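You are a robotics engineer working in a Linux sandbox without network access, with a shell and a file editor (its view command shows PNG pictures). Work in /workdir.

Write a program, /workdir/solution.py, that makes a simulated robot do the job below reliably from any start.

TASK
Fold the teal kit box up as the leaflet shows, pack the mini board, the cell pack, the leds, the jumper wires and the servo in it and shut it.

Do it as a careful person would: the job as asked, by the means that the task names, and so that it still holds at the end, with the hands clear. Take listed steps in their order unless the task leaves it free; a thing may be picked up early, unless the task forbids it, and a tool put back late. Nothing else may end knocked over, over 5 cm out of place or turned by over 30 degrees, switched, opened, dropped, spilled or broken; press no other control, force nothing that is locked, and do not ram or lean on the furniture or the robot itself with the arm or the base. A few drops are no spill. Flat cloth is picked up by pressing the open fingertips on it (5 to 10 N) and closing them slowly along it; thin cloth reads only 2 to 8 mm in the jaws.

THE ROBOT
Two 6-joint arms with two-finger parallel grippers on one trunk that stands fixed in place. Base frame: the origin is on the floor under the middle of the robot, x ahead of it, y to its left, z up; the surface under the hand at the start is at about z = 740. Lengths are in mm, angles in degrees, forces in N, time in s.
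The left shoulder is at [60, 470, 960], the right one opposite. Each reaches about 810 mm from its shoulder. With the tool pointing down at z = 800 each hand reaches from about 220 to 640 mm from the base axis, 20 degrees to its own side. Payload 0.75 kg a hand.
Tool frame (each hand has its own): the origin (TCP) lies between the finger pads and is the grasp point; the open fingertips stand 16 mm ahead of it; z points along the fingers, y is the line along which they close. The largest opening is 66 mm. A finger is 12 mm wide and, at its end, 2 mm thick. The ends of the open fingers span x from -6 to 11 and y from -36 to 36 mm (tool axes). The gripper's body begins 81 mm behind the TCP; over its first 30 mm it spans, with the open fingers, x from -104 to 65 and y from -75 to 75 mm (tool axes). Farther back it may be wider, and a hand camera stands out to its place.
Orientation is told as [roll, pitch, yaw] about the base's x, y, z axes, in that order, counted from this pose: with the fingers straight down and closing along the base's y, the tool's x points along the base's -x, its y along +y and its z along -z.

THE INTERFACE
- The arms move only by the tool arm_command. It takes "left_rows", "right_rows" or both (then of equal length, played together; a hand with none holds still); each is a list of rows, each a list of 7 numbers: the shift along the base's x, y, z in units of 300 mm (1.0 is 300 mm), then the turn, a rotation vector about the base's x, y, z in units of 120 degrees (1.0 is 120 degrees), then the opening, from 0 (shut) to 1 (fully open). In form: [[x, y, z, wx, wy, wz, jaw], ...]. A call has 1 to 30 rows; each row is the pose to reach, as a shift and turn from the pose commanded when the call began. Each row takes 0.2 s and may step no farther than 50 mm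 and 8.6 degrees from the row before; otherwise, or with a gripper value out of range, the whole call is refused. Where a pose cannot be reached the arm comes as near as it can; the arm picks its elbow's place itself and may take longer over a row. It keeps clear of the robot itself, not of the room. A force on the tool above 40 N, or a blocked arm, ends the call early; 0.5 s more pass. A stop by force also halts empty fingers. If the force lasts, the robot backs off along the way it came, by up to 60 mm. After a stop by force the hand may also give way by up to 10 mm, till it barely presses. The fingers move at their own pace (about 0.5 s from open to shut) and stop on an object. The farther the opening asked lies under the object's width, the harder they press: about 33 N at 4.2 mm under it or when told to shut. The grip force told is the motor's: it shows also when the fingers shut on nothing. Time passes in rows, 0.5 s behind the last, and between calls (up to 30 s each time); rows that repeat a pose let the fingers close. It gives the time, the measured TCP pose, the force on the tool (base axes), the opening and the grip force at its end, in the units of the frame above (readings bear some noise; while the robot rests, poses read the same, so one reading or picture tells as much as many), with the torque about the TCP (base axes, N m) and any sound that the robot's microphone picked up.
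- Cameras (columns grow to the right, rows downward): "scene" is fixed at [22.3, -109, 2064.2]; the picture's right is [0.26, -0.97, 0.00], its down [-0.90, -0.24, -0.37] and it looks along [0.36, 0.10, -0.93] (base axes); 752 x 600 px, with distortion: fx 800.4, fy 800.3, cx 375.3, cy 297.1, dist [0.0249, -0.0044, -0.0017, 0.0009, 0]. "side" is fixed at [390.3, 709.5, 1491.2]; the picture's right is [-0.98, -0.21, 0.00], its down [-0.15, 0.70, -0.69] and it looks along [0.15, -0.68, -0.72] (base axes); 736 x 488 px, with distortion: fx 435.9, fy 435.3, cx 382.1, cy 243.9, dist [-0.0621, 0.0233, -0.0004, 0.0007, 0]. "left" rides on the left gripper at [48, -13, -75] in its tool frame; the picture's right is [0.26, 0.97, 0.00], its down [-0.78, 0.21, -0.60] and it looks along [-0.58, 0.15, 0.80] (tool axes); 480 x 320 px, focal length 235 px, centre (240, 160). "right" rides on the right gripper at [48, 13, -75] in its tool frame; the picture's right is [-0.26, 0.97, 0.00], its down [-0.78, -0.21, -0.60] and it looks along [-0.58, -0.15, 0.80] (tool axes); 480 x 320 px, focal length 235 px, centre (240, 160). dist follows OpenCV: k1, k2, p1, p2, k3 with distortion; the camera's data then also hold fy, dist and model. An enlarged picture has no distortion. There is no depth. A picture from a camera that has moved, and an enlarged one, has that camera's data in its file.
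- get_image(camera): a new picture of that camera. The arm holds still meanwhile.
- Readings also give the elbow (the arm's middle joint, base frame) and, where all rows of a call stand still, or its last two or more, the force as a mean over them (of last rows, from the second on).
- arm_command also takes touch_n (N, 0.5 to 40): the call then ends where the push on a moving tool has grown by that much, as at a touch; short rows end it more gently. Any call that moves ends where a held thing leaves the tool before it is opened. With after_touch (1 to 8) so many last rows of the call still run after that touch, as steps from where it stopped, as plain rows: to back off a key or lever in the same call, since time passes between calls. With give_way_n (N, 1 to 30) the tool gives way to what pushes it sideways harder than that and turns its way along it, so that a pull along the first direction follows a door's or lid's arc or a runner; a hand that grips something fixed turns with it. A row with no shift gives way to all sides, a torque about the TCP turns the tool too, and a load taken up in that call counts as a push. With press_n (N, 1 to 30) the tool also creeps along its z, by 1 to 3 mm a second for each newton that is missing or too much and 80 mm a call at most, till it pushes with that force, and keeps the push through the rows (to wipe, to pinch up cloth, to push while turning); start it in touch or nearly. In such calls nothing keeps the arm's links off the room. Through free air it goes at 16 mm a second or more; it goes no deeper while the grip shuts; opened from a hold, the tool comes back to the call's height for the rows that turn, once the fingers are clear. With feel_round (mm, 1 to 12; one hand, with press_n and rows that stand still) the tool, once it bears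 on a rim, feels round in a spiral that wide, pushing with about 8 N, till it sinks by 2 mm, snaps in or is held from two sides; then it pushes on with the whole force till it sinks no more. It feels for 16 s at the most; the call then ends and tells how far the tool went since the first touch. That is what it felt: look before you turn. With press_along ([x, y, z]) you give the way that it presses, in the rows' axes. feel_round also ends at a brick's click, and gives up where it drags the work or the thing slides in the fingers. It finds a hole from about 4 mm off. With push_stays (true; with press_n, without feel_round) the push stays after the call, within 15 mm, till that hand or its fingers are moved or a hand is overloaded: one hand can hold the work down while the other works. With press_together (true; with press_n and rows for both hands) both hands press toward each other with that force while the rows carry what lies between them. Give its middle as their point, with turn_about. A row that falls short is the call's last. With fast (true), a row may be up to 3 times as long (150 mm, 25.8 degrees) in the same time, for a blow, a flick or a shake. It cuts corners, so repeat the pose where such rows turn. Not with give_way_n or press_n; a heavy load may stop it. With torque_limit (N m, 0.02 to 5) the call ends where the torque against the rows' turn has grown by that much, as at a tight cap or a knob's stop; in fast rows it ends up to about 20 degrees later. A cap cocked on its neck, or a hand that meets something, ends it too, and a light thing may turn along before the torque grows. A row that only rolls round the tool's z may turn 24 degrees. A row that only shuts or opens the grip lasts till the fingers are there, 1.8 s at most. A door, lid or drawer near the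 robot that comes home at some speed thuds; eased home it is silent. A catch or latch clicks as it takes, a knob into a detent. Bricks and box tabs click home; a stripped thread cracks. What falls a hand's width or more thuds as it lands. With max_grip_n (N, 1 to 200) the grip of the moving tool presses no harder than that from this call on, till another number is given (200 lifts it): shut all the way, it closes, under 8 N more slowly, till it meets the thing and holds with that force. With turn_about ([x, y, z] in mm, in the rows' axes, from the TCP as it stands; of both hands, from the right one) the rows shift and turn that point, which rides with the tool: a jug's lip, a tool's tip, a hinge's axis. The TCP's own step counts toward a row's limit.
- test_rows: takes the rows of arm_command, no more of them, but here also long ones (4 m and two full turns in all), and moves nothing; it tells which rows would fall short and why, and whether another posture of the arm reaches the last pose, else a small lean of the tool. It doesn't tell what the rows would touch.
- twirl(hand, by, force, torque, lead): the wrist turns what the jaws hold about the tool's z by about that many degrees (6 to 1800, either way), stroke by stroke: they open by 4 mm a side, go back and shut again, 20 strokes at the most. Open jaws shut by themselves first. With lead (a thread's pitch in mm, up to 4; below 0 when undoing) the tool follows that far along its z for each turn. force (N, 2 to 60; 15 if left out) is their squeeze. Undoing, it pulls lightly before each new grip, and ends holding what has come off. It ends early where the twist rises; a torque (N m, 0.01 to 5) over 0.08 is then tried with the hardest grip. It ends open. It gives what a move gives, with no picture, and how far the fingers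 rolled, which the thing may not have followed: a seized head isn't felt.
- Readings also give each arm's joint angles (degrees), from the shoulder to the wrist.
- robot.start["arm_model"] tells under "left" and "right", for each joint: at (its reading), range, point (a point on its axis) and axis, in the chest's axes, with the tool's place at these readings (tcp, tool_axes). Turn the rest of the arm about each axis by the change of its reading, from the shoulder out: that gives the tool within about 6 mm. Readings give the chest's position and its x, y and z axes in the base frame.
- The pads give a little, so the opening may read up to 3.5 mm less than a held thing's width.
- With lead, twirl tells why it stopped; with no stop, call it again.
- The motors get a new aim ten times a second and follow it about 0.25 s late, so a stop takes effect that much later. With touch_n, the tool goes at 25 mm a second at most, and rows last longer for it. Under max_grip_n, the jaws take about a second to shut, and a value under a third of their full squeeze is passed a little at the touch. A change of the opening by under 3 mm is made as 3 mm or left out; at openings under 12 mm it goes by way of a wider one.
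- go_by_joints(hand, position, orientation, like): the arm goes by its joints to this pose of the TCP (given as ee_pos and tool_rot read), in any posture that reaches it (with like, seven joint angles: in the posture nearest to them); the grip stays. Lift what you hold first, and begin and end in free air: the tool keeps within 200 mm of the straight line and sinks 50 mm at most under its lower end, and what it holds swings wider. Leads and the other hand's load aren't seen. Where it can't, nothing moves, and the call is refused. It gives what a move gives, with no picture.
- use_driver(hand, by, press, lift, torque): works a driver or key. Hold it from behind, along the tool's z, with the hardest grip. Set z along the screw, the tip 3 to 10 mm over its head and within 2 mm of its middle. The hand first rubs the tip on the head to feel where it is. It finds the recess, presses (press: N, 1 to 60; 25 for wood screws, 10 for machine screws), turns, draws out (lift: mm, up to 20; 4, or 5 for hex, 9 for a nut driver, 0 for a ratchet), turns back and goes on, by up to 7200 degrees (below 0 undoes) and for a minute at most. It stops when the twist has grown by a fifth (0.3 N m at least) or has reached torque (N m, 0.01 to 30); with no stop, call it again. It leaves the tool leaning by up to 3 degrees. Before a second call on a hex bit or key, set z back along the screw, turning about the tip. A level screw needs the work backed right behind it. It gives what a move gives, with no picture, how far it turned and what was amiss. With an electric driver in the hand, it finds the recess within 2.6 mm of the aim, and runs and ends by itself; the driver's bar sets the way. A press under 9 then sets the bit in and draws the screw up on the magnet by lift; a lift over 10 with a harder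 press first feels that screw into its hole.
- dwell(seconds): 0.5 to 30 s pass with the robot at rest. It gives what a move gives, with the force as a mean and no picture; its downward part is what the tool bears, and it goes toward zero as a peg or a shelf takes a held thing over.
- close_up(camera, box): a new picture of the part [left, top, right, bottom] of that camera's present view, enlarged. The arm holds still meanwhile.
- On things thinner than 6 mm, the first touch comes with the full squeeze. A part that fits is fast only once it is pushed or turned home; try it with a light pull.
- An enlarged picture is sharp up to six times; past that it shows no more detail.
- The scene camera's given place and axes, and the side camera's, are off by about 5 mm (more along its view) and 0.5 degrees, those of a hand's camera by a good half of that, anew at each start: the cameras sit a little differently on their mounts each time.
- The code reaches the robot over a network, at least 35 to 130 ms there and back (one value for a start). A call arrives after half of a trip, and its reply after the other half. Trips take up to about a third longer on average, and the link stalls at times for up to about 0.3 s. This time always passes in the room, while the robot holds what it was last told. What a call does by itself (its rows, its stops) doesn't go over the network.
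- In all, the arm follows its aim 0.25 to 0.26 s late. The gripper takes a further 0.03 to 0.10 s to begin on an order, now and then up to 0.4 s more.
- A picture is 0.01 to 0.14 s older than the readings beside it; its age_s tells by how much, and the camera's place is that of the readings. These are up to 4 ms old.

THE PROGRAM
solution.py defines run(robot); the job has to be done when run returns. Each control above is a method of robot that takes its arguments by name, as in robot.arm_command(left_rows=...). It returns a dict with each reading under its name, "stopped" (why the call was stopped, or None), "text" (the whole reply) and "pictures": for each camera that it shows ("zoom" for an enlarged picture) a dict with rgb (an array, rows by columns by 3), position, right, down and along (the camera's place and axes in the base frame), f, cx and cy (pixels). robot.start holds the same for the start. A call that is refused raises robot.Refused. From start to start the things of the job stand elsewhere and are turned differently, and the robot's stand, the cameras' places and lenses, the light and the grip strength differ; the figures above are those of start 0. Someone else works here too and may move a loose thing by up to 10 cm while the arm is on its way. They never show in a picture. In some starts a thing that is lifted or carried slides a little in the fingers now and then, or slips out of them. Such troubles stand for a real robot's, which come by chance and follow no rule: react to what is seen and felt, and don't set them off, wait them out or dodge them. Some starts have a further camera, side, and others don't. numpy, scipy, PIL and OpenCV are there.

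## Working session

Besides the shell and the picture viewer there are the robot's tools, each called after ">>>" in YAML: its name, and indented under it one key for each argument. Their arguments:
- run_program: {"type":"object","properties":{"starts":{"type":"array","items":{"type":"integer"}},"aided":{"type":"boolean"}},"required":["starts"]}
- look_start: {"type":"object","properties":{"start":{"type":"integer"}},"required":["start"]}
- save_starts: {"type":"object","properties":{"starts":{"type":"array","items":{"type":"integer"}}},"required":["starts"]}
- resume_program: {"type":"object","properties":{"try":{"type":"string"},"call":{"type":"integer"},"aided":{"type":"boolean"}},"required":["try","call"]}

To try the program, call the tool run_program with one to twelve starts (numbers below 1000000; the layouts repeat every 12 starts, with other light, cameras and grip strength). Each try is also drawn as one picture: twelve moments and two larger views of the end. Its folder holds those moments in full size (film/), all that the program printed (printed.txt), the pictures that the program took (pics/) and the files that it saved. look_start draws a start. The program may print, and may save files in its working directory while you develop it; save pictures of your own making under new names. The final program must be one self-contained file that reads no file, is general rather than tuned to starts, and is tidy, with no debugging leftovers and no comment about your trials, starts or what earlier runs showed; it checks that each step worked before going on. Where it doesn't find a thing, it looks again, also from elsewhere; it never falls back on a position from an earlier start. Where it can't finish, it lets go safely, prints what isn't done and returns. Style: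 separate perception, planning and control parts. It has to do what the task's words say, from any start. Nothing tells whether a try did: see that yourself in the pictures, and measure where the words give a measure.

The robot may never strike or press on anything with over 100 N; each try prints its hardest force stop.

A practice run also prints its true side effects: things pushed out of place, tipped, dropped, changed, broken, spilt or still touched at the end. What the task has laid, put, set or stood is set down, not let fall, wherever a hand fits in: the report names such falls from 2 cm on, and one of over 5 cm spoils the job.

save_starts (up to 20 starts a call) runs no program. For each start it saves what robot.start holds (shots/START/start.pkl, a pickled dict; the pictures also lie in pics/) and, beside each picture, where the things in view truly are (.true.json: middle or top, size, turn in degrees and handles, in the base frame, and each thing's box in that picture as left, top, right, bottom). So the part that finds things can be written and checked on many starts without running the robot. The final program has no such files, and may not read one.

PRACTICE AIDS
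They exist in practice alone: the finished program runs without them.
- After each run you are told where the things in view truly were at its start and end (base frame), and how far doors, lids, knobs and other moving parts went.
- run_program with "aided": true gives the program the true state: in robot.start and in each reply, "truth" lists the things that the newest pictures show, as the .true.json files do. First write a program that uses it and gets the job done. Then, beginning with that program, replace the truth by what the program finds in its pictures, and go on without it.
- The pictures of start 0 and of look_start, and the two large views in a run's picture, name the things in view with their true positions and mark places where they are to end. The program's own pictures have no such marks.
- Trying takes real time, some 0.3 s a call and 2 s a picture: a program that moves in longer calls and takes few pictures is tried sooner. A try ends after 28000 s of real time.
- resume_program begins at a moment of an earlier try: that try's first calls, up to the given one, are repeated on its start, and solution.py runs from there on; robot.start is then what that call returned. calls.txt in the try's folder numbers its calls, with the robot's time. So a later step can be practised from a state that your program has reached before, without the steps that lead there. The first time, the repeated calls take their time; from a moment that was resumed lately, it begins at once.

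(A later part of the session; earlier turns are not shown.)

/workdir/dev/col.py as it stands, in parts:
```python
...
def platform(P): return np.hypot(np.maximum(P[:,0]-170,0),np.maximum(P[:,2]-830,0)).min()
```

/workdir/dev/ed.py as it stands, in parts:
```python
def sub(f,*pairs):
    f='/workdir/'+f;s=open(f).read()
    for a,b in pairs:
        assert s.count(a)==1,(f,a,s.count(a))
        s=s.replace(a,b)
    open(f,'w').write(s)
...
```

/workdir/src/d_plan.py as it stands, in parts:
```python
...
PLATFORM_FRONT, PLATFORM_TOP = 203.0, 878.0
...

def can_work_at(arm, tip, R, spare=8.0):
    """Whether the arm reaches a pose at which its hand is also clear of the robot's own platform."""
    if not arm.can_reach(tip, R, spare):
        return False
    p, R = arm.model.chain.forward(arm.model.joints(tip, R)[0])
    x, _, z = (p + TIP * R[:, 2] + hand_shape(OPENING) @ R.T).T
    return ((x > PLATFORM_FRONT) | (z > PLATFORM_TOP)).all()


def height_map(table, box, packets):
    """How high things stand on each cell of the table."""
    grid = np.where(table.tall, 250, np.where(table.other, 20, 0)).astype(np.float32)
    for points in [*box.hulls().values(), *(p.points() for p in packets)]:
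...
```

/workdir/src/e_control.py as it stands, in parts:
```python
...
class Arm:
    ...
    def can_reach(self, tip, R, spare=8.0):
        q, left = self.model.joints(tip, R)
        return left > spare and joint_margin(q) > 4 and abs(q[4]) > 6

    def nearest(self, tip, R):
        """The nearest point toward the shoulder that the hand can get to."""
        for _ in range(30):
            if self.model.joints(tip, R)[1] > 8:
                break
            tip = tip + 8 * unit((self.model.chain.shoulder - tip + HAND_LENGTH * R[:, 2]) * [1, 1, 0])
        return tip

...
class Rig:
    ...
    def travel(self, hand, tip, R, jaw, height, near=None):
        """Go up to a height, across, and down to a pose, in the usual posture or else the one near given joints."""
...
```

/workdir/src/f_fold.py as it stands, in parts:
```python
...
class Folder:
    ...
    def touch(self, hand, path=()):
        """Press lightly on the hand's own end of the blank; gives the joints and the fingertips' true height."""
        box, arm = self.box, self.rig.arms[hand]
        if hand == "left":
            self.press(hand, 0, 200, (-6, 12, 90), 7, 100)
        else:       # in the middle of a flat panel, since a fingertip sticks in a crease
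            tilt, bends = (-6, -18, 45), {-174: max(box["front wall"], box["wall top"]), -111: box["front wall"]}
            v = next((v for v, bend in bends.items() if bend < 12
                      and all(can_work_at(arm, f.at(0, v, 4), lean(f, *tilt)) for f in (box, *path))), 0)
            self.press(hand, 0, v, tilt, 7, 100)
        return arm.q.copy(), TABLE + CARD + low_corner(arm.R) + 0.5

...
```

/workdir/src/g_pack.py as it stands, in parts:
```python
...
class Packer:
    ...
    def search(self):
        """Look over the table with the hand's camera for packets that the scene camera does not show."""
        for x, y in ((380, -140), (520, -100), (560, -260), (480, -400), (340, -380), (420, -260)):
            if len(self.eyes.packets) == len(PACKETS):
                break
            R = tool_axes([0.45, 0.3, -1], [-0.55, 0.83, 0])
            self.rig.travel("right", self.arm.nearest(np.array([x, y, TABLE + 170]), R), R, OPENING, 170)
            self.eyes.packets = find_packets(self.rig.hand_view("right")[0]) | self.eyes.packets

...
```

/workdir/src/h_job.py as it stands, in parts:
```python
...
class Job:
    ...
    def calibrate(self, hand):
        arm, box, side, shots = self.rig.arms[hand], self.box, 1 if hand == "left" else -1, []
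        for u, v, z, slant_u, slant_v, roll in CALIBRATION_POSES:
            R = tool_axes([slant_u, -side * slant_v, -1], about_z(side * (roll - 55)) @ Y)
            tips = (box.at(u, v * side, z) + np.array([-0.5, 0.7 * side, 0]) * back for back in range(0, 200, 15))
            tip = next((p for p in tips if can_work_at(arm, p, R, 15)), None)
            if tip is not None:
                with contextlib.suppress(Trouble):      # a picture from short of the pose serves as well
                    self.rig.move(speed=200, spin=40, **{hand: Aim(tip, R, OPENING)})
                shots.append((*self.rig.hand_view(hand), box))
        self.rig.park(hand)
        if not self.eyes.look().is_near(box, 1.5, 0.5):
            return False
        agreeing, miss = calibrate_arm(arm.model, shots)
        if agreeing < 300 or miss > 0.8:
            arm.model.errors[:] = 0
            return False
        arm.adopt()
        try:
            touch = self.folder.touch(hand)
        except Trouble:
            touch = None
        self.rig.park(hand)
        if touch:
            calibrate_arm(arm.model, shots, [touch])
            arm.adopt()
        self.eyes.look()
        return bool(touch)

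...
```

```bash
cd /workdir && python3 - <<'EOF'
import sys;sys.path.insert(0,'dev')
from ed import *
sub('src/d_plan.py',('''def can_work_at(arm, tip, R, spare=8.0):
    """Whether the arm reaches a pose at which its hand is also clear of the robot's own platform."""
    if not arm.can_reach(tip, R, spare):
        return False
    p, R''','''def spares_platform(arm, tip, R):
    """Whether the hand at this pose is clear of the robot's own platform."""
    p, R'''),('''    return ((x > PLATFORM_FRONT) | (z > PLATFORM_TOP)).all()
''','''    return ((x > PLATFORM_FRONT) | (z > PLATFORM_TOP)).all()


def can_work_at(arm, tip, R, spare=8.0):
    return arm.can_reach(tip, R, spare) and spares_platform(arm, tip, R)
'''))
sub('src/f_fold.py',('all(can_work_at(arm, f.at(0, v, 4)','all(spares_platform(arm, f.at(0, v, 4)'))
EOF
python3 dev/drydrag.py 20 5; python3 dev/drydrag.py 30 60; sed -n 150,160p src/f_fold.py; sh dev/build.sh; sh dev/dev.sh
```

```text
0 [ 88.  21. 324.   2.] 0 []
1 [121.  30. 304.   2.] 0 []
2 [ 24.  12. 219.   2.] 0 []
3 [128.  29. 273.   2.] 0 []
4 [ 63.  17. 303.   2.] 0 []
5 [110.  25. 324.   2.] 0 []
6 [123.  29. 328.   2.] 0 []
7 [124.  30. 242.   2.] 0 []
8 [123.  29. 291.   2.] 0 []
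9 [118.  26. 240.   2.] 0 []
10 [126.  30. 243.   2.] 0 []
11 [ 87.  21. 301.   2.] 0 []
0 [ 12.   3. 245.   2.] 0 []
1 [104.  25. 207.   2.] 0 []
2 [ 24.   3. 176.   2.] 0 []
3 [ 35.  10. 205.   2.] 0 []
4 [ 12.   3. 226.   2.] 0 []
5 [ 18.   6. 314.   2.] 0 []
6 [ 50.  14. 259.   2.] 0 []
7 [ 13.   4. 204.   2.] 0 []
8 [ 75.  19. 213.   2.] 0 []
9 [ 32.  10. 145.   2.] 0 []
10 [ 13.   4. 200.   2.] 0 []
11 [ 13.   3. 208.   2.] 0 []
            return Aim(point + y * jaw / 2 + lift, jaw=jaw, force=force * push)

        def felt():
            p = arm.tip - y * arm.aim.jaw / 2 - lift - hinge
            return np.degrees(np.arctan2(p[2], -p @ inward) + np.arcsin(1.5 / np.hypot(p[2], p @ inward)))

        outside = hinge - inward * (width + 6) + y * OPENING / 2 + lift
        rig.move(**{hand: [Aim(outside + 28 * Z, R), Aim(outside), Aim(outside + 6 * inward, force=3 * inward)]})
        self.work(hand, [aim(a, max(3.5, 0.044 * a + 0.8)) for a in np.linspace(16, 138, 14)], 130, 14)
        angle, before = 138, 0
        with contextlib.suppress(Trouble):      # a stop by force means that the flap lies on the card
unused run
lines 2177
```

```bash
cd /workdir && python3 - <<'EOF'
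import sys;sys.path.insert(0,'dev')
from ed import *
sub('src/g_pack.py',('''            self.rig.travel("right", self.arm.nearest(np.array([x, y, TABLE + 170]), R), R, OPENING, 170)
''','''            with contextlib.suppress(Trouble):      # a picture from short of the pose serves as well
                self.rig.travel("right", self.arm.nearest(np.array([x, y, TABLE + 170]), R), R, OPENING, 170)
'''))
EOF
cat solution.py
```

```text
import sys; sys.path.insert(0,'/workdir/dev')
from log import dev
run=dev()
```

>>> run_program:
  starts: [338,348,349,350,351,352,353,354,355,357,358,359]
  aided: true

```text
start 338: the program ran to its end; ended at 908 s after 617 calls; force stops 0; side effects: none; picture: runs/076_start338/film.png
truly, at the start (base frame, mm): teal kit box middle [349.0, 37.0, 741.0], turned -27.0 degrees; mini board middle [294.0, -330.0, 748.0], turned -123.0 degrees; teal kit box inside top [349.0, 39.0, 743.0], turned -27.0 degrees; cell pack middle [311.0, -251.0, 748.0], turned 6.0 degrees; leds middle [389.0, -262.0, 748.0], turned -54.0 degrees; jumper wires middle [439.0, -334.0, 748.0], turned 14.0 degrees; servo middle [602.0, -218.0, 749.0], turned -34.0 degrees; teal kit box front wall middle [299.0, -62.0, 741.0], turned to -0.0 degrees (shut 90.0, open 0.0); teal kit box wall top middle [284.0, -91.0, 741.0], turned to -0.0 degrees (shut 90.0, open 0.0); teal kit box left front ear middle [193.0, -5.0, 741.0], turned to -0.0 degrees (shut 90.0, open 0.0); teal kit box inner wall middle [270.0, -119.0, 741.0], turned to -0.0 degrees (shut 90.0, open 0.0); teal kit box left side middle [241.0, 91.0, 741.0], turned to 0.0 degrees (shut 90.0, open 0.0); teal kit box right front ear middle [408.0, -113.0, 741.0],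 turned to -0.0 degrees (shut 90.0, open 0.0); teal kit box right side middle [456.0, -17.0, 741.0], turned to -0.0 degrees (shut 90.0, open 0.0); teal kit box back wall middle [398.0, 136.0, 741.0], turned to -0.0 degrees (shut 90.0, open 0.0); teal kit box left back ear middle [289.0, 187.0, 741.0], turned to 0.0 degrees (shut 90.0, open 0.0)
truly, at the end (base frame, mm): teal kit box middle [404.0, -125.0, 741.0], turned 0.0 degrees; mini board middle [365.0, -96.0, 751.0], turned -89.0 degrees; teal kit box inside top [404.0, -123.0, 743.0], turned 0.0 degrees; cell pack middle [451.0, -153.0, 751.0], turned 90.0 degrees; leds middle [411.0, -158.0, 751.0], turned 89.0 degrees; jumper wires middle [417.0, -89.0, 751.0], turned 91.0 degrees; servo middle [362.0, -159.0, 752.0], turned -90.0 degrees; green keycap middle [295.0, 542.0, 746.0], turned -88.0 degrees; white keycap middle [347.0, 542.0, 746.0], turned -96.0 degrees; purple keycap middle [295.0, 492.0, 746.0], turned -92.0 degrees; blue keycap middle [347.0, 492.0, 746.0], turned -94.0 degrees; pink keycap middle [399.0, 542.0, 746.0], turned -89.0 degrees; yellow keycap middle [399.0, 492.0, 746.0], turned -83.0 degrees; keypad case middle [395.0, 662.0, 757.0], turned -90.0 degrees; orange keycap middle [295.0, 442.0, 746.0], turned -87.0 degrees; red keycap middle [347.0, 442.0, 746.0], turned -90.0 degrees
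truly, parts that move: teal kit box front wall turns from 90 (shut) to 0 (open) degrees: -0 at the start, -0.1 to 90.5 on the way, 89.5 at the end; teal kit box wall top turns from 90 (shut) to 0 (open) degrees: -0 at the start, -0.1 to 98.2 on the way, 89.6 at the end; teal kit box left front ear turns from 90 (shut) to 0 (open) degrees: -0 at the start, -78.8 to 166.8 on the way, 89.6 at the end; teal kit box inner wall turns from 90 (shut) to 0 (open) degrees: -0 at the start, -0.9 to 110.2 on the way, 89.7 at the end; teal kit box left side turns from 90 (shut) to 0 (open) degrees: 0 at the start, 0 to 161.7 on the way, 89.7 at the end; teal kit box right front ear turns from 90 (shut) to 0 (open) degrees: -0 at the start, -78.8 to 166.9 on the way, 89.6 at the end; teal kit box right side turns from 90 (shut) to 0 (open) degrees: -0 at the start, -0 to 161.9 on the way, 89.7 at the end; teal kit box back wall turns from 90 (shut) to 0 (open) degrees: -0 at the start, -0.1 to 90.4 on the way, 87.9 at the end

start 348: the program ran to its end; ended at 914 s after 617 calls; force stops 0; side effects: none; picture: runs/076_start348/film.png
truly, at the start (base frame, mm): teal kit box middle [443.0, 68.0, 741.0], turned 9.0 degrees; mini board middle [384.0, -216.0, 748.0], turned -107.0 degrees; teal kit box inside top [443.0, 70.0, 743.0], turned 9.0 degrees; cell pack middle [647.0, -316.0, 748.0], turned -90.0 degrees; leds middle [450.0, -325.0, 748.0], turned -126.0 degrees; jumper wires middle [676.0, -205.0, 748.0], turned 17.0 degrees; servo middle [485.0, -204.0, 749.0], turned 90.0 degrees; teal kit box left side middle [324.0, 50.0, 741.0], turned to 0.0 degrees (shut 90.0, open 0.0); teal kit box left back ear middle [308.0, 156.0, 741.0],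 turned to 0.0 degrees (shut 90.0, open 0.0); teal kit box back wall middle [426.0, 178.0, 741.0], turned to -0.0 degrees (shut 90.0, open 0.0); teal kit box left front ear middle [340.0, -56.0, 741.0], turned to -0.0 degrees (shut 90.0, open 0.0); teal kit box front wall middle [460.0, -41.0, 741.0], turned to -0.0 degrees (shut 90.0, open 0.0); teal kit box left lid wing middle [302.0, 269.0, 741.0], turned to 0.0 degrees (shut 90.0, open 0.0); teal kit box wall top middle [465.0, -73.0, 741.0], turned to -0.0 degrees (shut 90.0, open 0.0); teal kit box lid middle [410.0, 282.0, 741.0], turned to 0.0 degrees (shut 90.0, open 0.0); teal kit box right side middle [562.0, 87.0, 741.0], turned to -0.0 degrees (shut 90.0, open 0.0)
truly, at the end (base frame, mm): teal kit box middle [407.0, -129.0, 741.0], turned 0.0 degrees; mini board middle [368.0, -97.0, 751.0], turned 90.0 degrees; teal kit box inside top [407.0, -128.0, 743.0], turned 0.0 degrees; cell pack middle [452.0, -148.0, 751.0], turned -90.0 degrees; leds middle [414.0, -164.0, 751.0], turned -88.0 degrees; jumper wires middle [420.0, -95.0, 751.0], turned 90.0 degrees; servo middle [364.0, -162.0, 752.0], turned 90.0 degrees; green keycap middle [395.0, 542.0, 746.0], turned -88.0 degrees; purple keycap middle [395.0, 492.0, 746.0], turned -92.0 degrees; white keycap middle [447.0, 543.0, 746.0], turned -96.0 degrees; orange keycap middle [395.0, 443.0, 746.0], turned -87.0 degrees; blue keycap middle [447.0, 493.0, 746.0], turned -94.0 degrees; red keycap middle [447.0, 443.0, 746.0], turned -90.0 degrees; pink keycap middle [499.0, 542.0, 746.0], turned -89.0 degrees; yellow keycap middle [499.0, 493.0, 746.0], turned -83.0 degrees; keypad case middle [495.0, 663.0, 757.0], turned -90.0 degrees
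truly, parts that move: teal kit box left side turns from 90 (shut) to 0 (open) degrees: 0 at the start, 0 to 161.7 on the way, 89.6 at the end; teal kit box left back ear turns from 90 (shut) to 0 (open) degrees: 0 at the start, -78.8 to 166 on the way, 89.5 at the end; teal kit box back wall turns from 90 (shut) to 0 (open) degrees: -0 at the start, -0.1 to 90.4 on the way, 87.9 at the end; teal kit box left front ear turns from 90 (shut) to 0 (open) degrees: -0 at the start, -78.9 to 167.1 on the way, 89.6 at the end; teal kit box front wall turns from 90 (shut) to 0 (open) degrees: -0 at the start, -0 to 90.4 on the way, 89.5 at the end; teal kit box left lid wing turns from 90 (shut) to 0 (open) degrees: 0 at the start, -0.2 to 171.3 on the way, 88.2 at the end; teal kit box wall top turns from 90 (shut) to 0 (open) degrees: -0 at the start, -0.2 to 98.3 on the way, 89.3 at the end; teal kit box lid turns from 90 (shut) to 0 (open) degrees: 0 at the start, -0.6 to 94.2 on the way, 94.2 at the end

start 349: the program ran to its end; ended at 1360 s after 895 calls; force stops 0; side effects: none; picture: runs/076_start349/film.png
truly, at the start (base frame, mm): teal kit box middle [393.0, 57.0, 741.0], turned 0.0 degrees; mini board middle [374.0, -249.0, 748.0], turned 89.0 degrees; teal kit box inside top [393.0, 58.0, 743.0], turned 0.0 degrees; cell pack middle [541.0, -192.0, 748.0], turned -86.0 degrees; leds middle [306.0, -263.0, 748.0], turned -120.0 degrees; jumper wires middle [489.0, -269.0, 748.0], turned -23.0 degrees; servo middle [565.0, -290.0, 749.0], turned 101.0 degrees; teal kit box front wall middle [392.0, -54.0, 741.0], turned to -0.0 degrees (shut 90.0, open 0.0); teal kit box left side middle [272.0, 58.0, 741.0], turned to 0.0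 degrees (shut 90.0, open 0.0); teal kit box left front ear middle [271.0, -50.0, 741.0], turned to -0.0 degrees (shut 90.0, open 0.0); teal kit box wall top middle [392.0, -86.0, 741.0], turned to -0.0 degrees (shut 90.0, open 0.0); teal kit box inner wall middle [391.0, -118.0, 741.0], turned to -0.0 degrees (shut 90.0, open 0.0); teal kit box back wall middle [394.0, 168.0, 741.0], turned to -0.0 degrees (shut 90.0, open 0.0); teal kit box right side middle [513.0, 56.0, 741.0], turned to -0.0 degrees (shut 90.0, open 0.0); teal kit box right front ear middle [512.0, -52.0, 741.0], turned to -0.0 degrees (shut 90.0, open 0.0); teal kit box left back ear middle [273.0, 165.0, 741.0], turned to 0.0 degrees (shut 90.0, open 0.0)
truly, at the end (base frame, mm): teal kit box middle [400.0, -136.0, 741.0], turned 1.0 degrees; mini board middle [363.0, -95.0, 751.0], turned -88.0 degrees; teal kit box inside top [400.0, -134.0, 743.0], turned 1.0 degrees; cell pack middle [453.0, -164.0, 751.0], turned 89.0 degrees; leds middle [404.0, -172.0, 751.0], turned -91.0 degrees; jumper wires middle [415.0, -94.0, 751.0], turned -89.0 degrees; servo middle [359.0, -174.0, 752.0], turned 91.0 degrees; green keycap middle [295.0, 542.0, 746.0], turned -88.0 degrees; white keycap middle [347.0, 543.0, 746.0], turned -96.0 degrees; purple keycap middle [295.0, 492.0, 746.0], turned -92.0 degrees; blue keycap middle [347.0, 493.0, 746.0], turned -94.0 degrees; pink keycap middle [399.0, 542.0, 746.0], turned -89.0 degrees; orange keycap middle [295.0, 443.0, 746.0], turned -87.0 degrees; yellow keycap middle [399.0, 493.0, 746.0], turned -83.0 degrees; red keycap middle [347.0, 443.0, 746.0], turned -90.0 degrees; keypad case middle [395.0, 663.0, 757.0], turned -90.0 degrees
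truly, parts that move: teal kit box front wall turns from 90 (shut) to 0 (open) degrees: -0 at the start, -0 to 90.4 on the way, 89.5 at the end; teal kit box left side turns from 90 (shut) to 0 (open) degrees: 0 at the start, 0 to 161.9 on the way, 89 at the end; teal kit box left front ear turns from 90 (shut) to 0 (open) degrees: -0 at the start, -78 to 167.4 on the way, 89.6 at the end; teal kit box wall top turns from 90 (shut) to 0 (open) degrees: -0 at the start, -0.2 to 98.6 on the way, 85 at the end; teal kit box inner wall turns from 90 (shut) to 0 (open) degrees: -0 at the start, -1.1 to 110 on the way, 94.3 at the end; teal kit box back wall turns from 90 (shut) to 0 (open) degrees: -0 at the start, -0.1 to 90.6 on the way, 49.1 at the end; teal kit box right side turns from 90 (shut) to 0 (open) degrees: -0 at the start, -0 to 161.9 on the way, 89 at the end; teal kit box right front ear turns from 90 (shut) to 0 (open) degrees: -0 at the start, -78.8 to 167 on the way, 89.6 at the end

start 350: the program ran to its end; ended at 914 s after 616 calls; force stops 0; side effects: none; picture: runs/076_start350/film.png
truly, at the start (base frame, mm): teal kit box middle [349.0, 37.0, 741.0], turned -27.0 degrees; mini board middle [294.0, -330.0, 748.0], turned -123.0 degrees; teal kit box inside top [349.0, 39.0, 743.0], turned -27.0 degrees; cell pack middle [311.0, -251.0, 748.0], turned 6.0 degrees; leds middle [389.0, -261.0, 748.0], turned -54.0 degrees; jumper wires middle [439.0, -334.0, 748.0], turned 14.0 degrees; servo middle [602.0, -218.0, 749.0], turned -34.0 degrees; teal kit box front wall middle [299.0, -62.0, 741.0], turned to -0.0 degrees (shut 90.0, open 0.0); teal kit box inner wall middle [270.0, -119.0, 741.0], turned to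 -0.0 degrees (shut 90.0, open 0.0); teal kit box left side middle [241.0, 91.0, 741.0], turned to 0.0 degrees (shut 90.0, open 0.0); teal kit box left front ear middle [193.0, -5.0, 741.0], turned to -0.0 degrees (shut 90.0, open 0.0); teal kit box wall top middle [284.0, -91.0, 741.0], turned to -0.0 degrees (shut 90.0, open 0.0); teal kit box right front ear middle [408.0, -113.0, 741.0], turned to -0.0 degrees (shut 90.0, open 0.0); teal kit box back wall middle [398.0, 136.0, 741.0], turned to -0.0 degrees (shut 90.0, open 0.0); teal kit box left back ear middle [289.0, 188.0, 741.0], turned to 0.0 degrees (shut 90.0, open 0.0); teal kit box right side middle [456.0, -17.0, 741.0], turned to -0.0 degrees (shut 90.0, open 0.0)
truly, at the end (base frame, mm): teal kit box middle [402.0, -123.0, 741.0], turned 1.0 degrees; mini board middle [364.0, -95.0, 751.0], turned -88.0 degrees; teal kit box inside top [402.0, -121.0, 743.0], turned 1.0 degrees; cell pack middle [450.0, -148.0, 751.0], turned 91.0 degrees; leds middle [408.0, -157.0, 751.0], turned 91.0 degrees; jumper wires middle [414.0, -87.0, 751.0], turned 92.0 degrees; servo middle [360.0, -159.0, 752.0], turned -88.0 degrees; green keycap middle [295.0, 542.0, 746.0], turned -88.0 degrees; white keycap middle [347.0, 543.0, 746.0], turned -96.0 degrees; purple keycap middle [295.0, 492.0, 746.0], turned -92.0 degrees; blue keycap middle [347.0, 493.0, 746.0], turned -94.0 degrees; pink keycap middle [399.0, 542.0, 746.0], turned -89.0 degrees; orange keycap middle [295.0, 443.0, 746.0], turned -87.0 degrees; yellow keycap middle [399.0, 493.0, 746.0], turned -83.0 degrees; red keycap middle [347.0, 443.0, 746.0], turned -90.0 degrees; keypad case middle [395.0, 663.0, 757.0], turned -90.0 degrees
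truly, parts that move: teal kit box front wall turns from 90 (shut) to 0 (open) degrees: -0 at the start, -0 to 90.5 on the way, 89.5 at the end; teal kit box inner wall turns from 90 (shut) to 0 (open) degrees: -0 at the start, -0.9 to 109.3 on the way, 89.9 at the end; teal kit box left side turns from 90 (shut) to 0 (open) degrees: 0 at the start, 0 to 161.5 on the way, 89.7 at the end; teal kit box left front ear turns from 90 (shut) to 0 (open) degrees: -0 at the start, -78.7 to 166.8 on the way, 89.6 at the end; teal kit box wall top turns from 90 (shut) to 0 (open) degrees: -0 at the start, -0.2 to 98.2 on the way, 89.4 at the end; teal kit box right front ear turns from 90 (shut) to 0 (open) degrees: -0 at the start, -78.8 to 167.5 on the way, 89.6 at the end; teal kit box back wall turns from 90 (shut) to 0 (open) degrees: -0 at the start, -0.1 to 90.4 on the way, 87.9 at the end; teal kit box left back ear turns from 90 (shut) to 0 (open) degrees: 0 at the start, -78.7 to 168.2 on the way, 89.5 at the end

start 351: the program ran to its end; ended at 974 s after 622 calls; force stops 0; side effects: none; picture: runs/076_start351/film.png
truly, at the start (base frame, mm): teal kit box middle [418.0, -10.0, 741.0], turned 15.0 degrees; mini board middle [305.0, -261.0, 748.0], turned -114.0 degrees; teal kit box inside top [418.0, -8.0, 743.0], turned 15.0 degrees; cell pack middle [378.0, -361.0, 748.0], turned 47.0 degrees; leds middle [527.0, -285.0, 748.0], turned 68.0 degrees; jumper wires middle [276.0, -380.0, 748.0], turned -96.0 degrees; servo middle [467.0, -368.0, 749.0], turned 82.0 degrees; teal kit box left side middle [301.0, -40.0, 741.0], turned to 0.0 degrees (shut 90.0, open 0.0); teal kit box left back ear middle [275.0, 64.0, 741.0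], turned to 0.0 degrees (shut 90.0, open 0.0); teal kit box left front ear middle [329.0, -144.0, 741.0], turned to -0.0 degrees (shut 90.0, open 0.0); teal kit box back wall middle [390.0, 97.0, 741.0], turned to -0.0 degrees (shut 90.0, open 0.0); teal kit box front wall middle [446.0, -117.0, 741.0], turned to -0.0 degrees (shut 90.0, open 0.0); teal kit box left lid wing middle [257.0, 175.0, 741.0], turned to 0.0 degrees (shut 90.0, open 0.0); teal kit box wall top middle [454.0, -149.0, 741.0], turned to -0.0 degrees (shut 90.0, open 0.0); teal kit box inner wall middle [462.0, -179.0, 741.0], turned to -0.0 degrees (shut 90.0, open 0.0); teal kit box lid middle [364.0, 199.0, 741.0], turned to 0.0 degrees (shut 90.0, open 0.0)
truly, at the end (base frame, mm): teal kit box middle [404.0, -128.0, 741.0], turned 0.0 degrees; mini board middle [368.0, -91.0, 751.0], turned 90.0 degrees; teal kit box inside top [404.0, -126.0, 743.0], turned 0.0 degrees; cell pack middle [453.0, -159.0, 751.0], turned 90.0 degrees; leds middle [410.0, -165.0, 751.0], turned 90.0 degrees; jumper wires middle [418.0, -98.0, 751.0], turned -90.0 degrees; servo middle [361.0, -165.0, 752.0], turned 89.0 degrees; keypad case middle [395.0, 563.0, 757.0], turned -90.0 degrees; green keycap middle [295.0, 442.0, 746.0], turned -88.0 degrees; white keycap middle [347.0, 443.0, 746.0], turned -96.0 degrees; pink keycap middle [399.0, 442.0, 746.0], turned -89.0 degrees; purple keycap middle [295.0, 392.0, 746.0], turned -92.0 degrees; blue keycap middle [347.0, 393.0, 746.0], turned -94.0 degrees; yellow keycap middle [399.0, 393.0, 746.0], turned -83.0 degrees; switch holder middle [345.0, 738.0, 747.0], turned -90.0 degrees; brass knob middle [465.0, 422.0, 748.0], turned -90.0 degrees
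truly, parts that move: teal kit box left side turns from 90 (shut) to 0 (open) degrees: 0 at the start, 0 to 161.8 on the way, 89.7 at the end; teal kit box left back ear turns from 90 (shut) to 0 (open) degrees: 0 at the start, -78.9 to 164.8 on the way, 89.6 at the end; teal kit box left front ear turns from 90 (shut) to 0 (open) degrees: -0 at the start, -78.9 to 166.8 on the way, 89.6 at the end; teal kit box back wall turns from 90 (shut) to 0 (open) degrees: -0 at the start, -0.1 to 90.4 on the way, 87.9 at the end; teal kit box front wall turns from 90 (shut) to 0 (open) degrees: -0 at the start, -0 to 90.4 on the way, 89.5 at the end; teal kit box left lid wing turns from 90 (shut) to 0 (open) degrees: 0 at the start, 0 to 172 on the way, 88.3 at the end; teal kit box wall top turns from 90 (shut) to 0 (open) degrees: -0 at the start, -0.2 to 97.9 on the way, 88.9 at the end; teal kit box inner wall turns from 90 (shut) to 0 (open) degrees: -0 at the start, -0.9 to 109.4 on the way, 90.4 at the end
pack the jumper wires: the jumper wires is no longer where it was

start 352: the program ran to its end; ended at 935 s after 631 calls; force stops 0; side effects: none; picture: runs/076_start352/film.png
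truly, at the start (base frame, mm): teal kit box middle [438.0, 108.0, 741.0], turned 13.0 degrees; mini board middle [393.0, -211.0, 748.0], turned -26.0 degrees; teal kit box inside top [437.0, 110.0, 743.0], turned 13.0 degrees; cell pack middle [513.0, -192.0, 748.0], turned -170.0 degrees; leds middle [639.0, -224.0, 748.0], turned 82.0 degrees; jumper wires middle [629.0, -72.0, 748.0], turned -138.0 degrees; servo middle [306.0, -224.0, 749.0], turned -157.0 degrees; teal kit box left side middle [320.0, 81.0, 741.0], turned to 0.0 degrees (shut 90.0, open 0.0); teal kit box left back ear middle [296.0, 185.0, 741.0], turned to 0.0 degrees (shut 90.0, open 0.0); teal kit box left front ear middle [346.0, -24.0, 741.0], turned to -0.0 degrees (shut 90.0, open 0.0); teal kit box back wall middle [412.0, 216.0, 741.0], turned to -0.0 degrees (shut 90.0, open 0.0); teal kit box inner wall middle [478.0, -62.0, 741.0], turned to -0.0 degrees (shut 90.0, open 0.0); teal kit box front wall middle [463.0, 1.0, 741.0], turned to -0.0 degrees (shut 90.0, open 0.0); teal kit box left lid wing middle [281.0, 297.0, 741.0], turned to 0.0 degrees (shut 90.0, open 0.0); teal kit box wall top middle [471.0, -31.0, 741.0], turned to -0.0 degrees (shut 90.0, open 0.0); teal kit box lid middle [388.0, 319.0, 741.0], turned to 0.0 degrees (shut 90.0, open 0.0)
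truly, at the end (base frame, mm): teal kit box middle [408.0, -133.0, 741.0], turned 0.0 degrees; mini board middle [367.0, -105.0, 751.0], turned 93.0 degrees; teal kit box inside top [408.0, -131.0, 743.0], turned 0.0 degrees; cell pack middle [457.0, -164.0, 751.0], turned -89.0 degrees; leds middle [410.0, -169.0, 751.0], turned 91.0 degrees; jumper wires middle [421.0, -105.0, 751.0], turned -89.0 degrees; servo middle [363.0, -172.0, 752.0], turned -89.0 degrees; purple keycap middle [345.0, 542.0, 746.0], turned -92.0 degrees; green keycap middle [345.0, 592.0, 746.0], turned -88.0 degrees; orange keycap middle [345.0, 492.0, 746.0], turned -87.0 degrees; blue keycap middle [397.0, 542.0, 746.0], turned -94.0 degrees; white keycap middle [397.0, 592.0, 746.0], turned -96.0 degrees; red keycap middle [397.0, 492.0, 746.0], turned -90.0 degrees; yellow keycap middle [449.0, 542.0, 746.0], turned -83.0 degrees; pink keycap middle [449.0, 592.0, 746.0], turned -89.0 degrees; keypad case middle [445.0, 712.0, 757.0], turned -90.0 degrees
truly, parts that move: teal kit box left side turns from 90 (shut) to 0 (open) degrees: 0 at the start, 0 to 161.8 on the way, 89.6 at the end; teal kit box left back ear turns from 90 (shut) to 0 (open) degrees: 0 at the start, -78.9 to 165.3 on the way, 89.5 at the end; teal kit box left front ear turns from 90 (shut) to 0 (open) degrees: -0 at the start, -77.7 to 165.1 on the way, 89.6 at the end; teal kit box back wall turns from 90 (shut) to 0 (open) degrees: -0 at the start, -0.1 to 90.4 on the way, 88.6 at the end; teal kit box inner wall turns from 90 (shut) to 0 (open) degrees: -0 at the start, -0 to 110.4 on the way, 89.9 at the end; teal kit box front wall turns from 90 (shut) to 0 (open) degrees: -0 at the start, -0 to 90.4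 on the way, 89.5 at the end; teal kit box left lid wing turns from 90 (shut) to 0 (open) degrees: 0 at the start, 0 to 172 on the way, 88.3 at the end; teal kit box wall top turns from 90 (shut) to 0 (open) degrees: -0 at the start, -0.1 to 97 on the way, 89.4 at the end

start 353: the program ran to its end; ended at 908 s after 601 calls; force stops 0; side effects: none; picture: runs/076_start353/film.png
truly, at the start (base frame, mm): teal kit box middle [484.0, 54.0, 741.0], turned -9.0 degrees; mini board middle [351.0, -266.0, 748.0], turned 45.0 degrees; teal kit box inside top [485.0, 56.0, 743.0], turned -9.0 degrees; cell pack middle [464.0, -201.0, 748.0], turned 157.0 degrees; leds middle [620.0, -281.0, 748.0], turned 96.0 degrees; jumper wires middle [469.0, -364.0, 748.0], turned 36.0 degrees; servo middle [512.0, -283.0, 749.0], turned -125.0 degrees; teal kit box left side middle [365.0, 73.0, 741.0], turned to 0.0 degrees (shut 90.0, open 0.0); teal kit box left front ear middle [349.0, -34.0, 741.0], turned to -0.0 degrees (shut 90.0, open 0.0); teal kit box left back ear middle [381.0, 179.0, 741.0], turned to 0.0 degrees (shut 90.0, open 0.0); teal kit box front wall middle [468.0, -55.0, 741.0], turned to -0.0 degrees (shut 90.0, open 0.0); teal kit box wall top middle [463.0, -87.0, 741.0], turned to -0.0 degrees (shut 90.0, open 0.0); teal kit box back wall middle [501.0, 164.0, 741.0], turned to -0.0 degrees (shut 90.0, open 0.0); teal kit box inner wall middle [458.0, -119.0, 741.0], turned to -0.0 degrees (shut 90.0, open 0.0); teal kit box left lid wing middle [409.0, 288.0, 741.0], turned to 0.0 degrees (shut 90.0, open 0.0); teal kit box right side middle [604.0, 36.0, 741.0], turned to -0.0 degrees (shut 90.0, open 0.0)
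truly, at the end (base frame, mm): teal kit box middle [409.0, -124.0, 741.0], turned 1.0 degrees; mini board middle [372.0, -92.0, 751.0], turned 91.0 degrees; teal kit box inside top [409.0, -122.0, 743.0], turned 1.0 degrees; cell pack middle [458.0, -153.0, 751.0], turned 91.0 degrees; leds middle [413.0, -157.0, 751.0], turned 91.0 degrees; jumper wires middle [421.0, -88.0, 751.0], turned 91.0 degrees; servo middle [364.0, -157.0, 752.0], turned -93.0 degrees; white keycap middle [397.0, 493.0, 746.0], turned -96.0 degrees; purple keycap middle [345.0, 442.0, 746.0], turned -92.0 degrees; keypad case middle [445.0, 613.0, 757.0], turned -90.0 degrees; blue keycap middle [397.0, 443.0, 746.0], turned -94.0 degrees; pink keycap middle [449.0, 492.0, 746.0], turned -89.0 degrees; orange keycap middle [345.0, 393.0, 746.0], turned -87.0 degrees; yellow keycap middle [449.0, 443.0, 746.0], turned -83.0 degrees; red keycap middle [397.0, 393.0, 746.0], turned -90.0 degrees; brass knob middle [515.0, 472.0, 748.0], turned -90.0 degrees
truly, parts that move: teal kit box left side turns from 90 (shut) to 0 (open) degrees: 0 at the start, 0 to 161.7 on the way, 89.6 at the end; teal kit box left front ear turns from 90 (shut) to 0 (open) degrees: -0 at the start, -77.4 to 166.5 on the way, 89.6 at the end; teal kit box left back ear turns from 90 (shut) to 0 (open) degrees: 0 at the start, -78.8 to 166.7 on the way, 89.5 at the end; teal kit box front wall turns from 90 (shut) to 0 (open) degrees: -0 at the start, -0 to 90.4 on the way, 89.5 at the end; teal kit box wall top turns from 90 (shut) to 0 (open) degrees: -0 at the start, -0.1 to 98.2 on the way, 89.6 at the end; teal kit box back wall turns from 90 (shut) to 0 (open) degrees: -0 at the start, -0.1 to 90.4 on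 the way, 87.9 at the end; teal kit box inner wall turns from 90 (shut) to 0 (open) degrees: -0 at the start, -0.9 to 106.1 on the way, 89.7 at the end; teal kit box left lid wing turns from 90 (shut) to 0 (open) degrees: 0 at the start, 0 to 172 on the way, 88.5 at the end

start 354: the program ran to its end; ended at 889 s after 600 calls; force stops 0; side effects: none; picture: runs/076_start354/film.png
truly, at the start (base frame, mm): teal kit box middle [460.0, 51.0, 741.0], turned -7.0 degrees; mini board middle [296.0, -380.0, 748.0], turned -113.0 degrees; teal kit box inside top [460.0, 53.0, 743.0], turned -7.0 degrees; cell pack middle [621.0, -249.0, 748.0], turned -58.0 degrees; leds middle [452.0, -369.0, 748.0], turned 60.0 degrees; jumper wires middle [614.0, -359.0, 748.0], turned -109.0 degrees; servo middle [320.0, -274.0, 749.0], turned 125.0 degrees; teal kit box left side middle [340.0, 65.0, 741.0], turned to 0.0 degrees (shut 90.0, open 0.0); teal kit box left front ear middle [328.0, -42.0, 741.0], turned to -0.0 degrees (shut 90.0, open 0.0); teal kit box front wall middle [447.0, -59.0, 741.0], turned to -0.0 degrees (shut 90.0, open 0.0); teal kit box left back ear middle [353.0, 172.0, 741.0], turned to 0.0 degrees (shut 90.0, open 0.0); teal kit box wall top middle [443.0, -91.0, 741.0], turned to -0.0 degrees (shut 90.0, open 0.0); teal kit box inner wall middle [440.0, -123.0, 741.0], turned to -0.0 degrees (shut 90.0, open 0.0); teal kit box back wall middle [473.0, 161.0, 741.0], turned to -0.0 degrees (shut 90.0, open 0.0); teal kit box right side middle [580.0, 37.0, 741.0], turned to -0.0 degrees (shut 90.0, open 0.0); teal kit box right front ear middle [567.0, -70.0, 741.0], turned to -0.0 degrees (shut 90.0, open 0.0)
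truly, at the end (base frame, mm): teal kit box middle [402.0, -134.0, 741.0], turned -1.0 degrees; mini board middle [362.0, -102.0, 751.0], turned -90.0 degrees; teal kit box inside top [402.0, -132.0, 743.0], turned -1.0 degrees; cell pack middle [449.0, -154.0, 751.0], turned -91.0 degrees; leds middle [400.0, -171.0, 751.0], turned 89.0 degrees; jumper wires middle [413.0, -103.0, 751.0], turned -91.0 degrees; servo middle [352.0, -169.0, 752.0], turned 88.0 degrees; green keycap middle [345.0, 492.0, 746.0], turned -88.0 degrees; white keycap middle [397.0, 492.0, 746.0], turned -96.0 degrees; keypad case middle [445.0, 612.0, 757.0], turned -90.0 degrees; purple keycap middle [345.0, 442.0, 746.0], turned -92.0 degrees; blue keycap middle [397.0, 442.0, 746.0], turned -94.0 degrees; pink keycap middle [449.0, 492.0, 746.0], turned -89.0 degrees; orange keycap middle [345.0, 392.0, 746.0], turned -87.0 degrees; yellow keycap middle [449.0, 442.0, 746.0], turned -83.0 degrees; red keycap middle [397.0, 392.0, 746.0], turned -90.0 degrees
truly, parts that move: teal kit box left side turns from 90 (shut) to 0 (open) degrees: 0 at the start, 0 to 161.5 on the way, 89.6 at the end; teal kit box left front ear turns from 90 (shut) to 0 (open) degrees: -0 at the start, -77.1 to 166.1 on the way, 89.6 at the end; teal kit box front wall turns from 90 (shut) to 0 (open) degrees: -0 at the start, -0 to 90.4 on the way, 89.5 at the end; teal kit box left back ear turns from 90 (shut) to 0 (open) degrees: 0 at the start, -78.5 to 164.5 on the way, 89.5 at the end; teal kit box wall top turns from 90 (shut) to 0 (open) degrees: -0 at the start, -0.1 to 98.3 on the way, 89.1 at the end; teal kit box inner wall turns from 90 (shut) to 0 (open) degrees: -0 at the start, -1 to 109.7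 on the way, 90.2 at the end; teal kit box back wall turns from 90 (shut) to 0 (open) degrees: -0 at the start, -0.1 to 90.5 on the way, 87.9 at the end; teal kit box right side turns from 90 (shut) to 0 (open) degrees: -0 at the start, -0 to 161.7 on the way, 89.9 at the end

start 355: the program ran to its end; ended at 919 s after 599 calls; force stops 0; side effects: none; picture: runs/076_start355/film.png
truly, at the start (base frame, mm): teal kit box middle [408.0, 71.0, 741.0], turned -17.0 degrees; mini board middle [266.0, -293.0, 748.0], turned -140.0 degrees; teal kit box inside top [409.0, 73.0, 743.0], turned -17.0 degrees; cell pack middle [355.0, -231.0, 748.0], turned -18.0 degrees; leds middle [535.0, -279.0, 748.0], turned 28.0 degrees; jumper wires middle [507.0, -176.0, 748.0], turned 33.0 degrees; servo middle [459.0, -353.0, 749.0], turned 84.0 degrees; teal kit box left front ear middle [262.0, 2.0, 741.0], turned to -0.0 degrees (shut 90.0, open 0.0); teal kit box front wall middle [376.0, -35.0, 741.0], turned to -0.0 degrees (shut 90.0, open 0.0); teal kit box wall top middle [367.0, -66.0, 741.0], turned to -0.0 degrees (shut 90.0, open 0.0); teal kit box left side middle [293.0, 106.0, 741.0], turned to 0.0 degrees (shut 90.0, open 0.0); teal kit box inner wall middle [358.0, -97.0, 741.0], turned to -0.0 degrees (shut 90.0, open 0.0); teal kit box left back ear middle [323.0, 209.0, 741.0], turned to 0.0 degrees (shut 90.0, open 0.0); teal kit box right front ear middle [493.0, -66.0, 741.0], turned to -0.0 degrees (shut 90.0, open 0.0); teal kit box back wall middle [440.0, 177.0, 741.0], turned to -0.0 degrees (shut 90.0, open 0.0); teal kit box right side middle [524.0, 37.0, 741.0], turned to -0.0 degrees (shut 90.0, open 0.0)
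truly, at the end (base frame, mm): teal kit box middle [398.0, -126.0, 741.0], turned 1.0 degrees; mini board middle [361.0, -98.0, 751.0], turned -89.0 degrees; teal kit box inside top [398.0, -124.0, 743.0], turned 1.0 degrees; cell pack middle [447.0, -155.0, 751.0], turned 92.0 degrees; leds middle [403.0, -161.0, 751.0], turned 91.0 degrees; jumper wires middle [411.0, -93.0, 751.0], turned 91.0 degrees; servo middle [355.0, -165.0, 752.0], turned 91.0 degrees; purple keycap middle [295.0, 492.0, 746.0], turned -92.0 degrees; blue keycap middle [347.0, 493.0, 746.0], turned -94.0 degrees; orange keycap middle [295.0, 443.0, 746.0], turned -87.0 degrees; yellow keycap middle [399.0, 493.0, 746.0], turned -83.0 degrees; red keycap middle [347.0, 443.0, 746.0], turned -90.0 degrees; brass knob middle [465.0, 522.0, 748.0], turned -90.0 degrees; brass knob middle [465.0, 462.0, 748.0], turned -90.0 degrees; teal kit box wall top middle [400.0, -205.0, 800.0], turned to 89.9 degrees (shut 90.0, open 0.0); teal kit box left front ear middle [337.0, -206.0, 771.0], turned to 89.6 degrees (shut 90.0, open 0.0)
truly, parts that move: teal kit box left front ear turns from 90 (shut) to 0 (open) degrees: -0 at the start, -78.9 to 166.1 on the way, 89.6 at the end; teal kit box front wall turns from 90 (shut) to 0 (open) degrees: -0 at the start, -0 to 90.4 on the way, 89.5 at the end; teal kit box wall top turns from 90 (shut) to 0 (open) degrees: -0 at the start, -0.2 to 98.1 on the way, 89.9 at the end; teal kit box left side turns from 90 (shut) to 0 (open) degrees: 0 at the start, 0 to 161.8 on the way, 89.6 at the end; teal kit box inner wall turns from 90 (shut) to 0 (open) degrees: -0 at the start, -1.4 to 110.6 on the way, 89.4 at the end; teal kit box left back ear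 turns from 90 (shut) to 0 (open) degrees: 0 at the start, -78.9 to 168.5 on the way, 89.5 at the end; teal kit box right front ear turns from 90 (shut) to 0 (open) degrees: -0 at the start, -78.8 to 168.8 on the way, 89.6 at the end; teal kit box back wall turns from 90 (shut) to 0 (open) degrees: -0 at the start, -0.1 to 90.4 on the way, 87.9 at the end

start 357: the program ran to its end; ended at 900 s after 599 calls; force stops 0; side effects: none; picture: runs/076_start357/film.png
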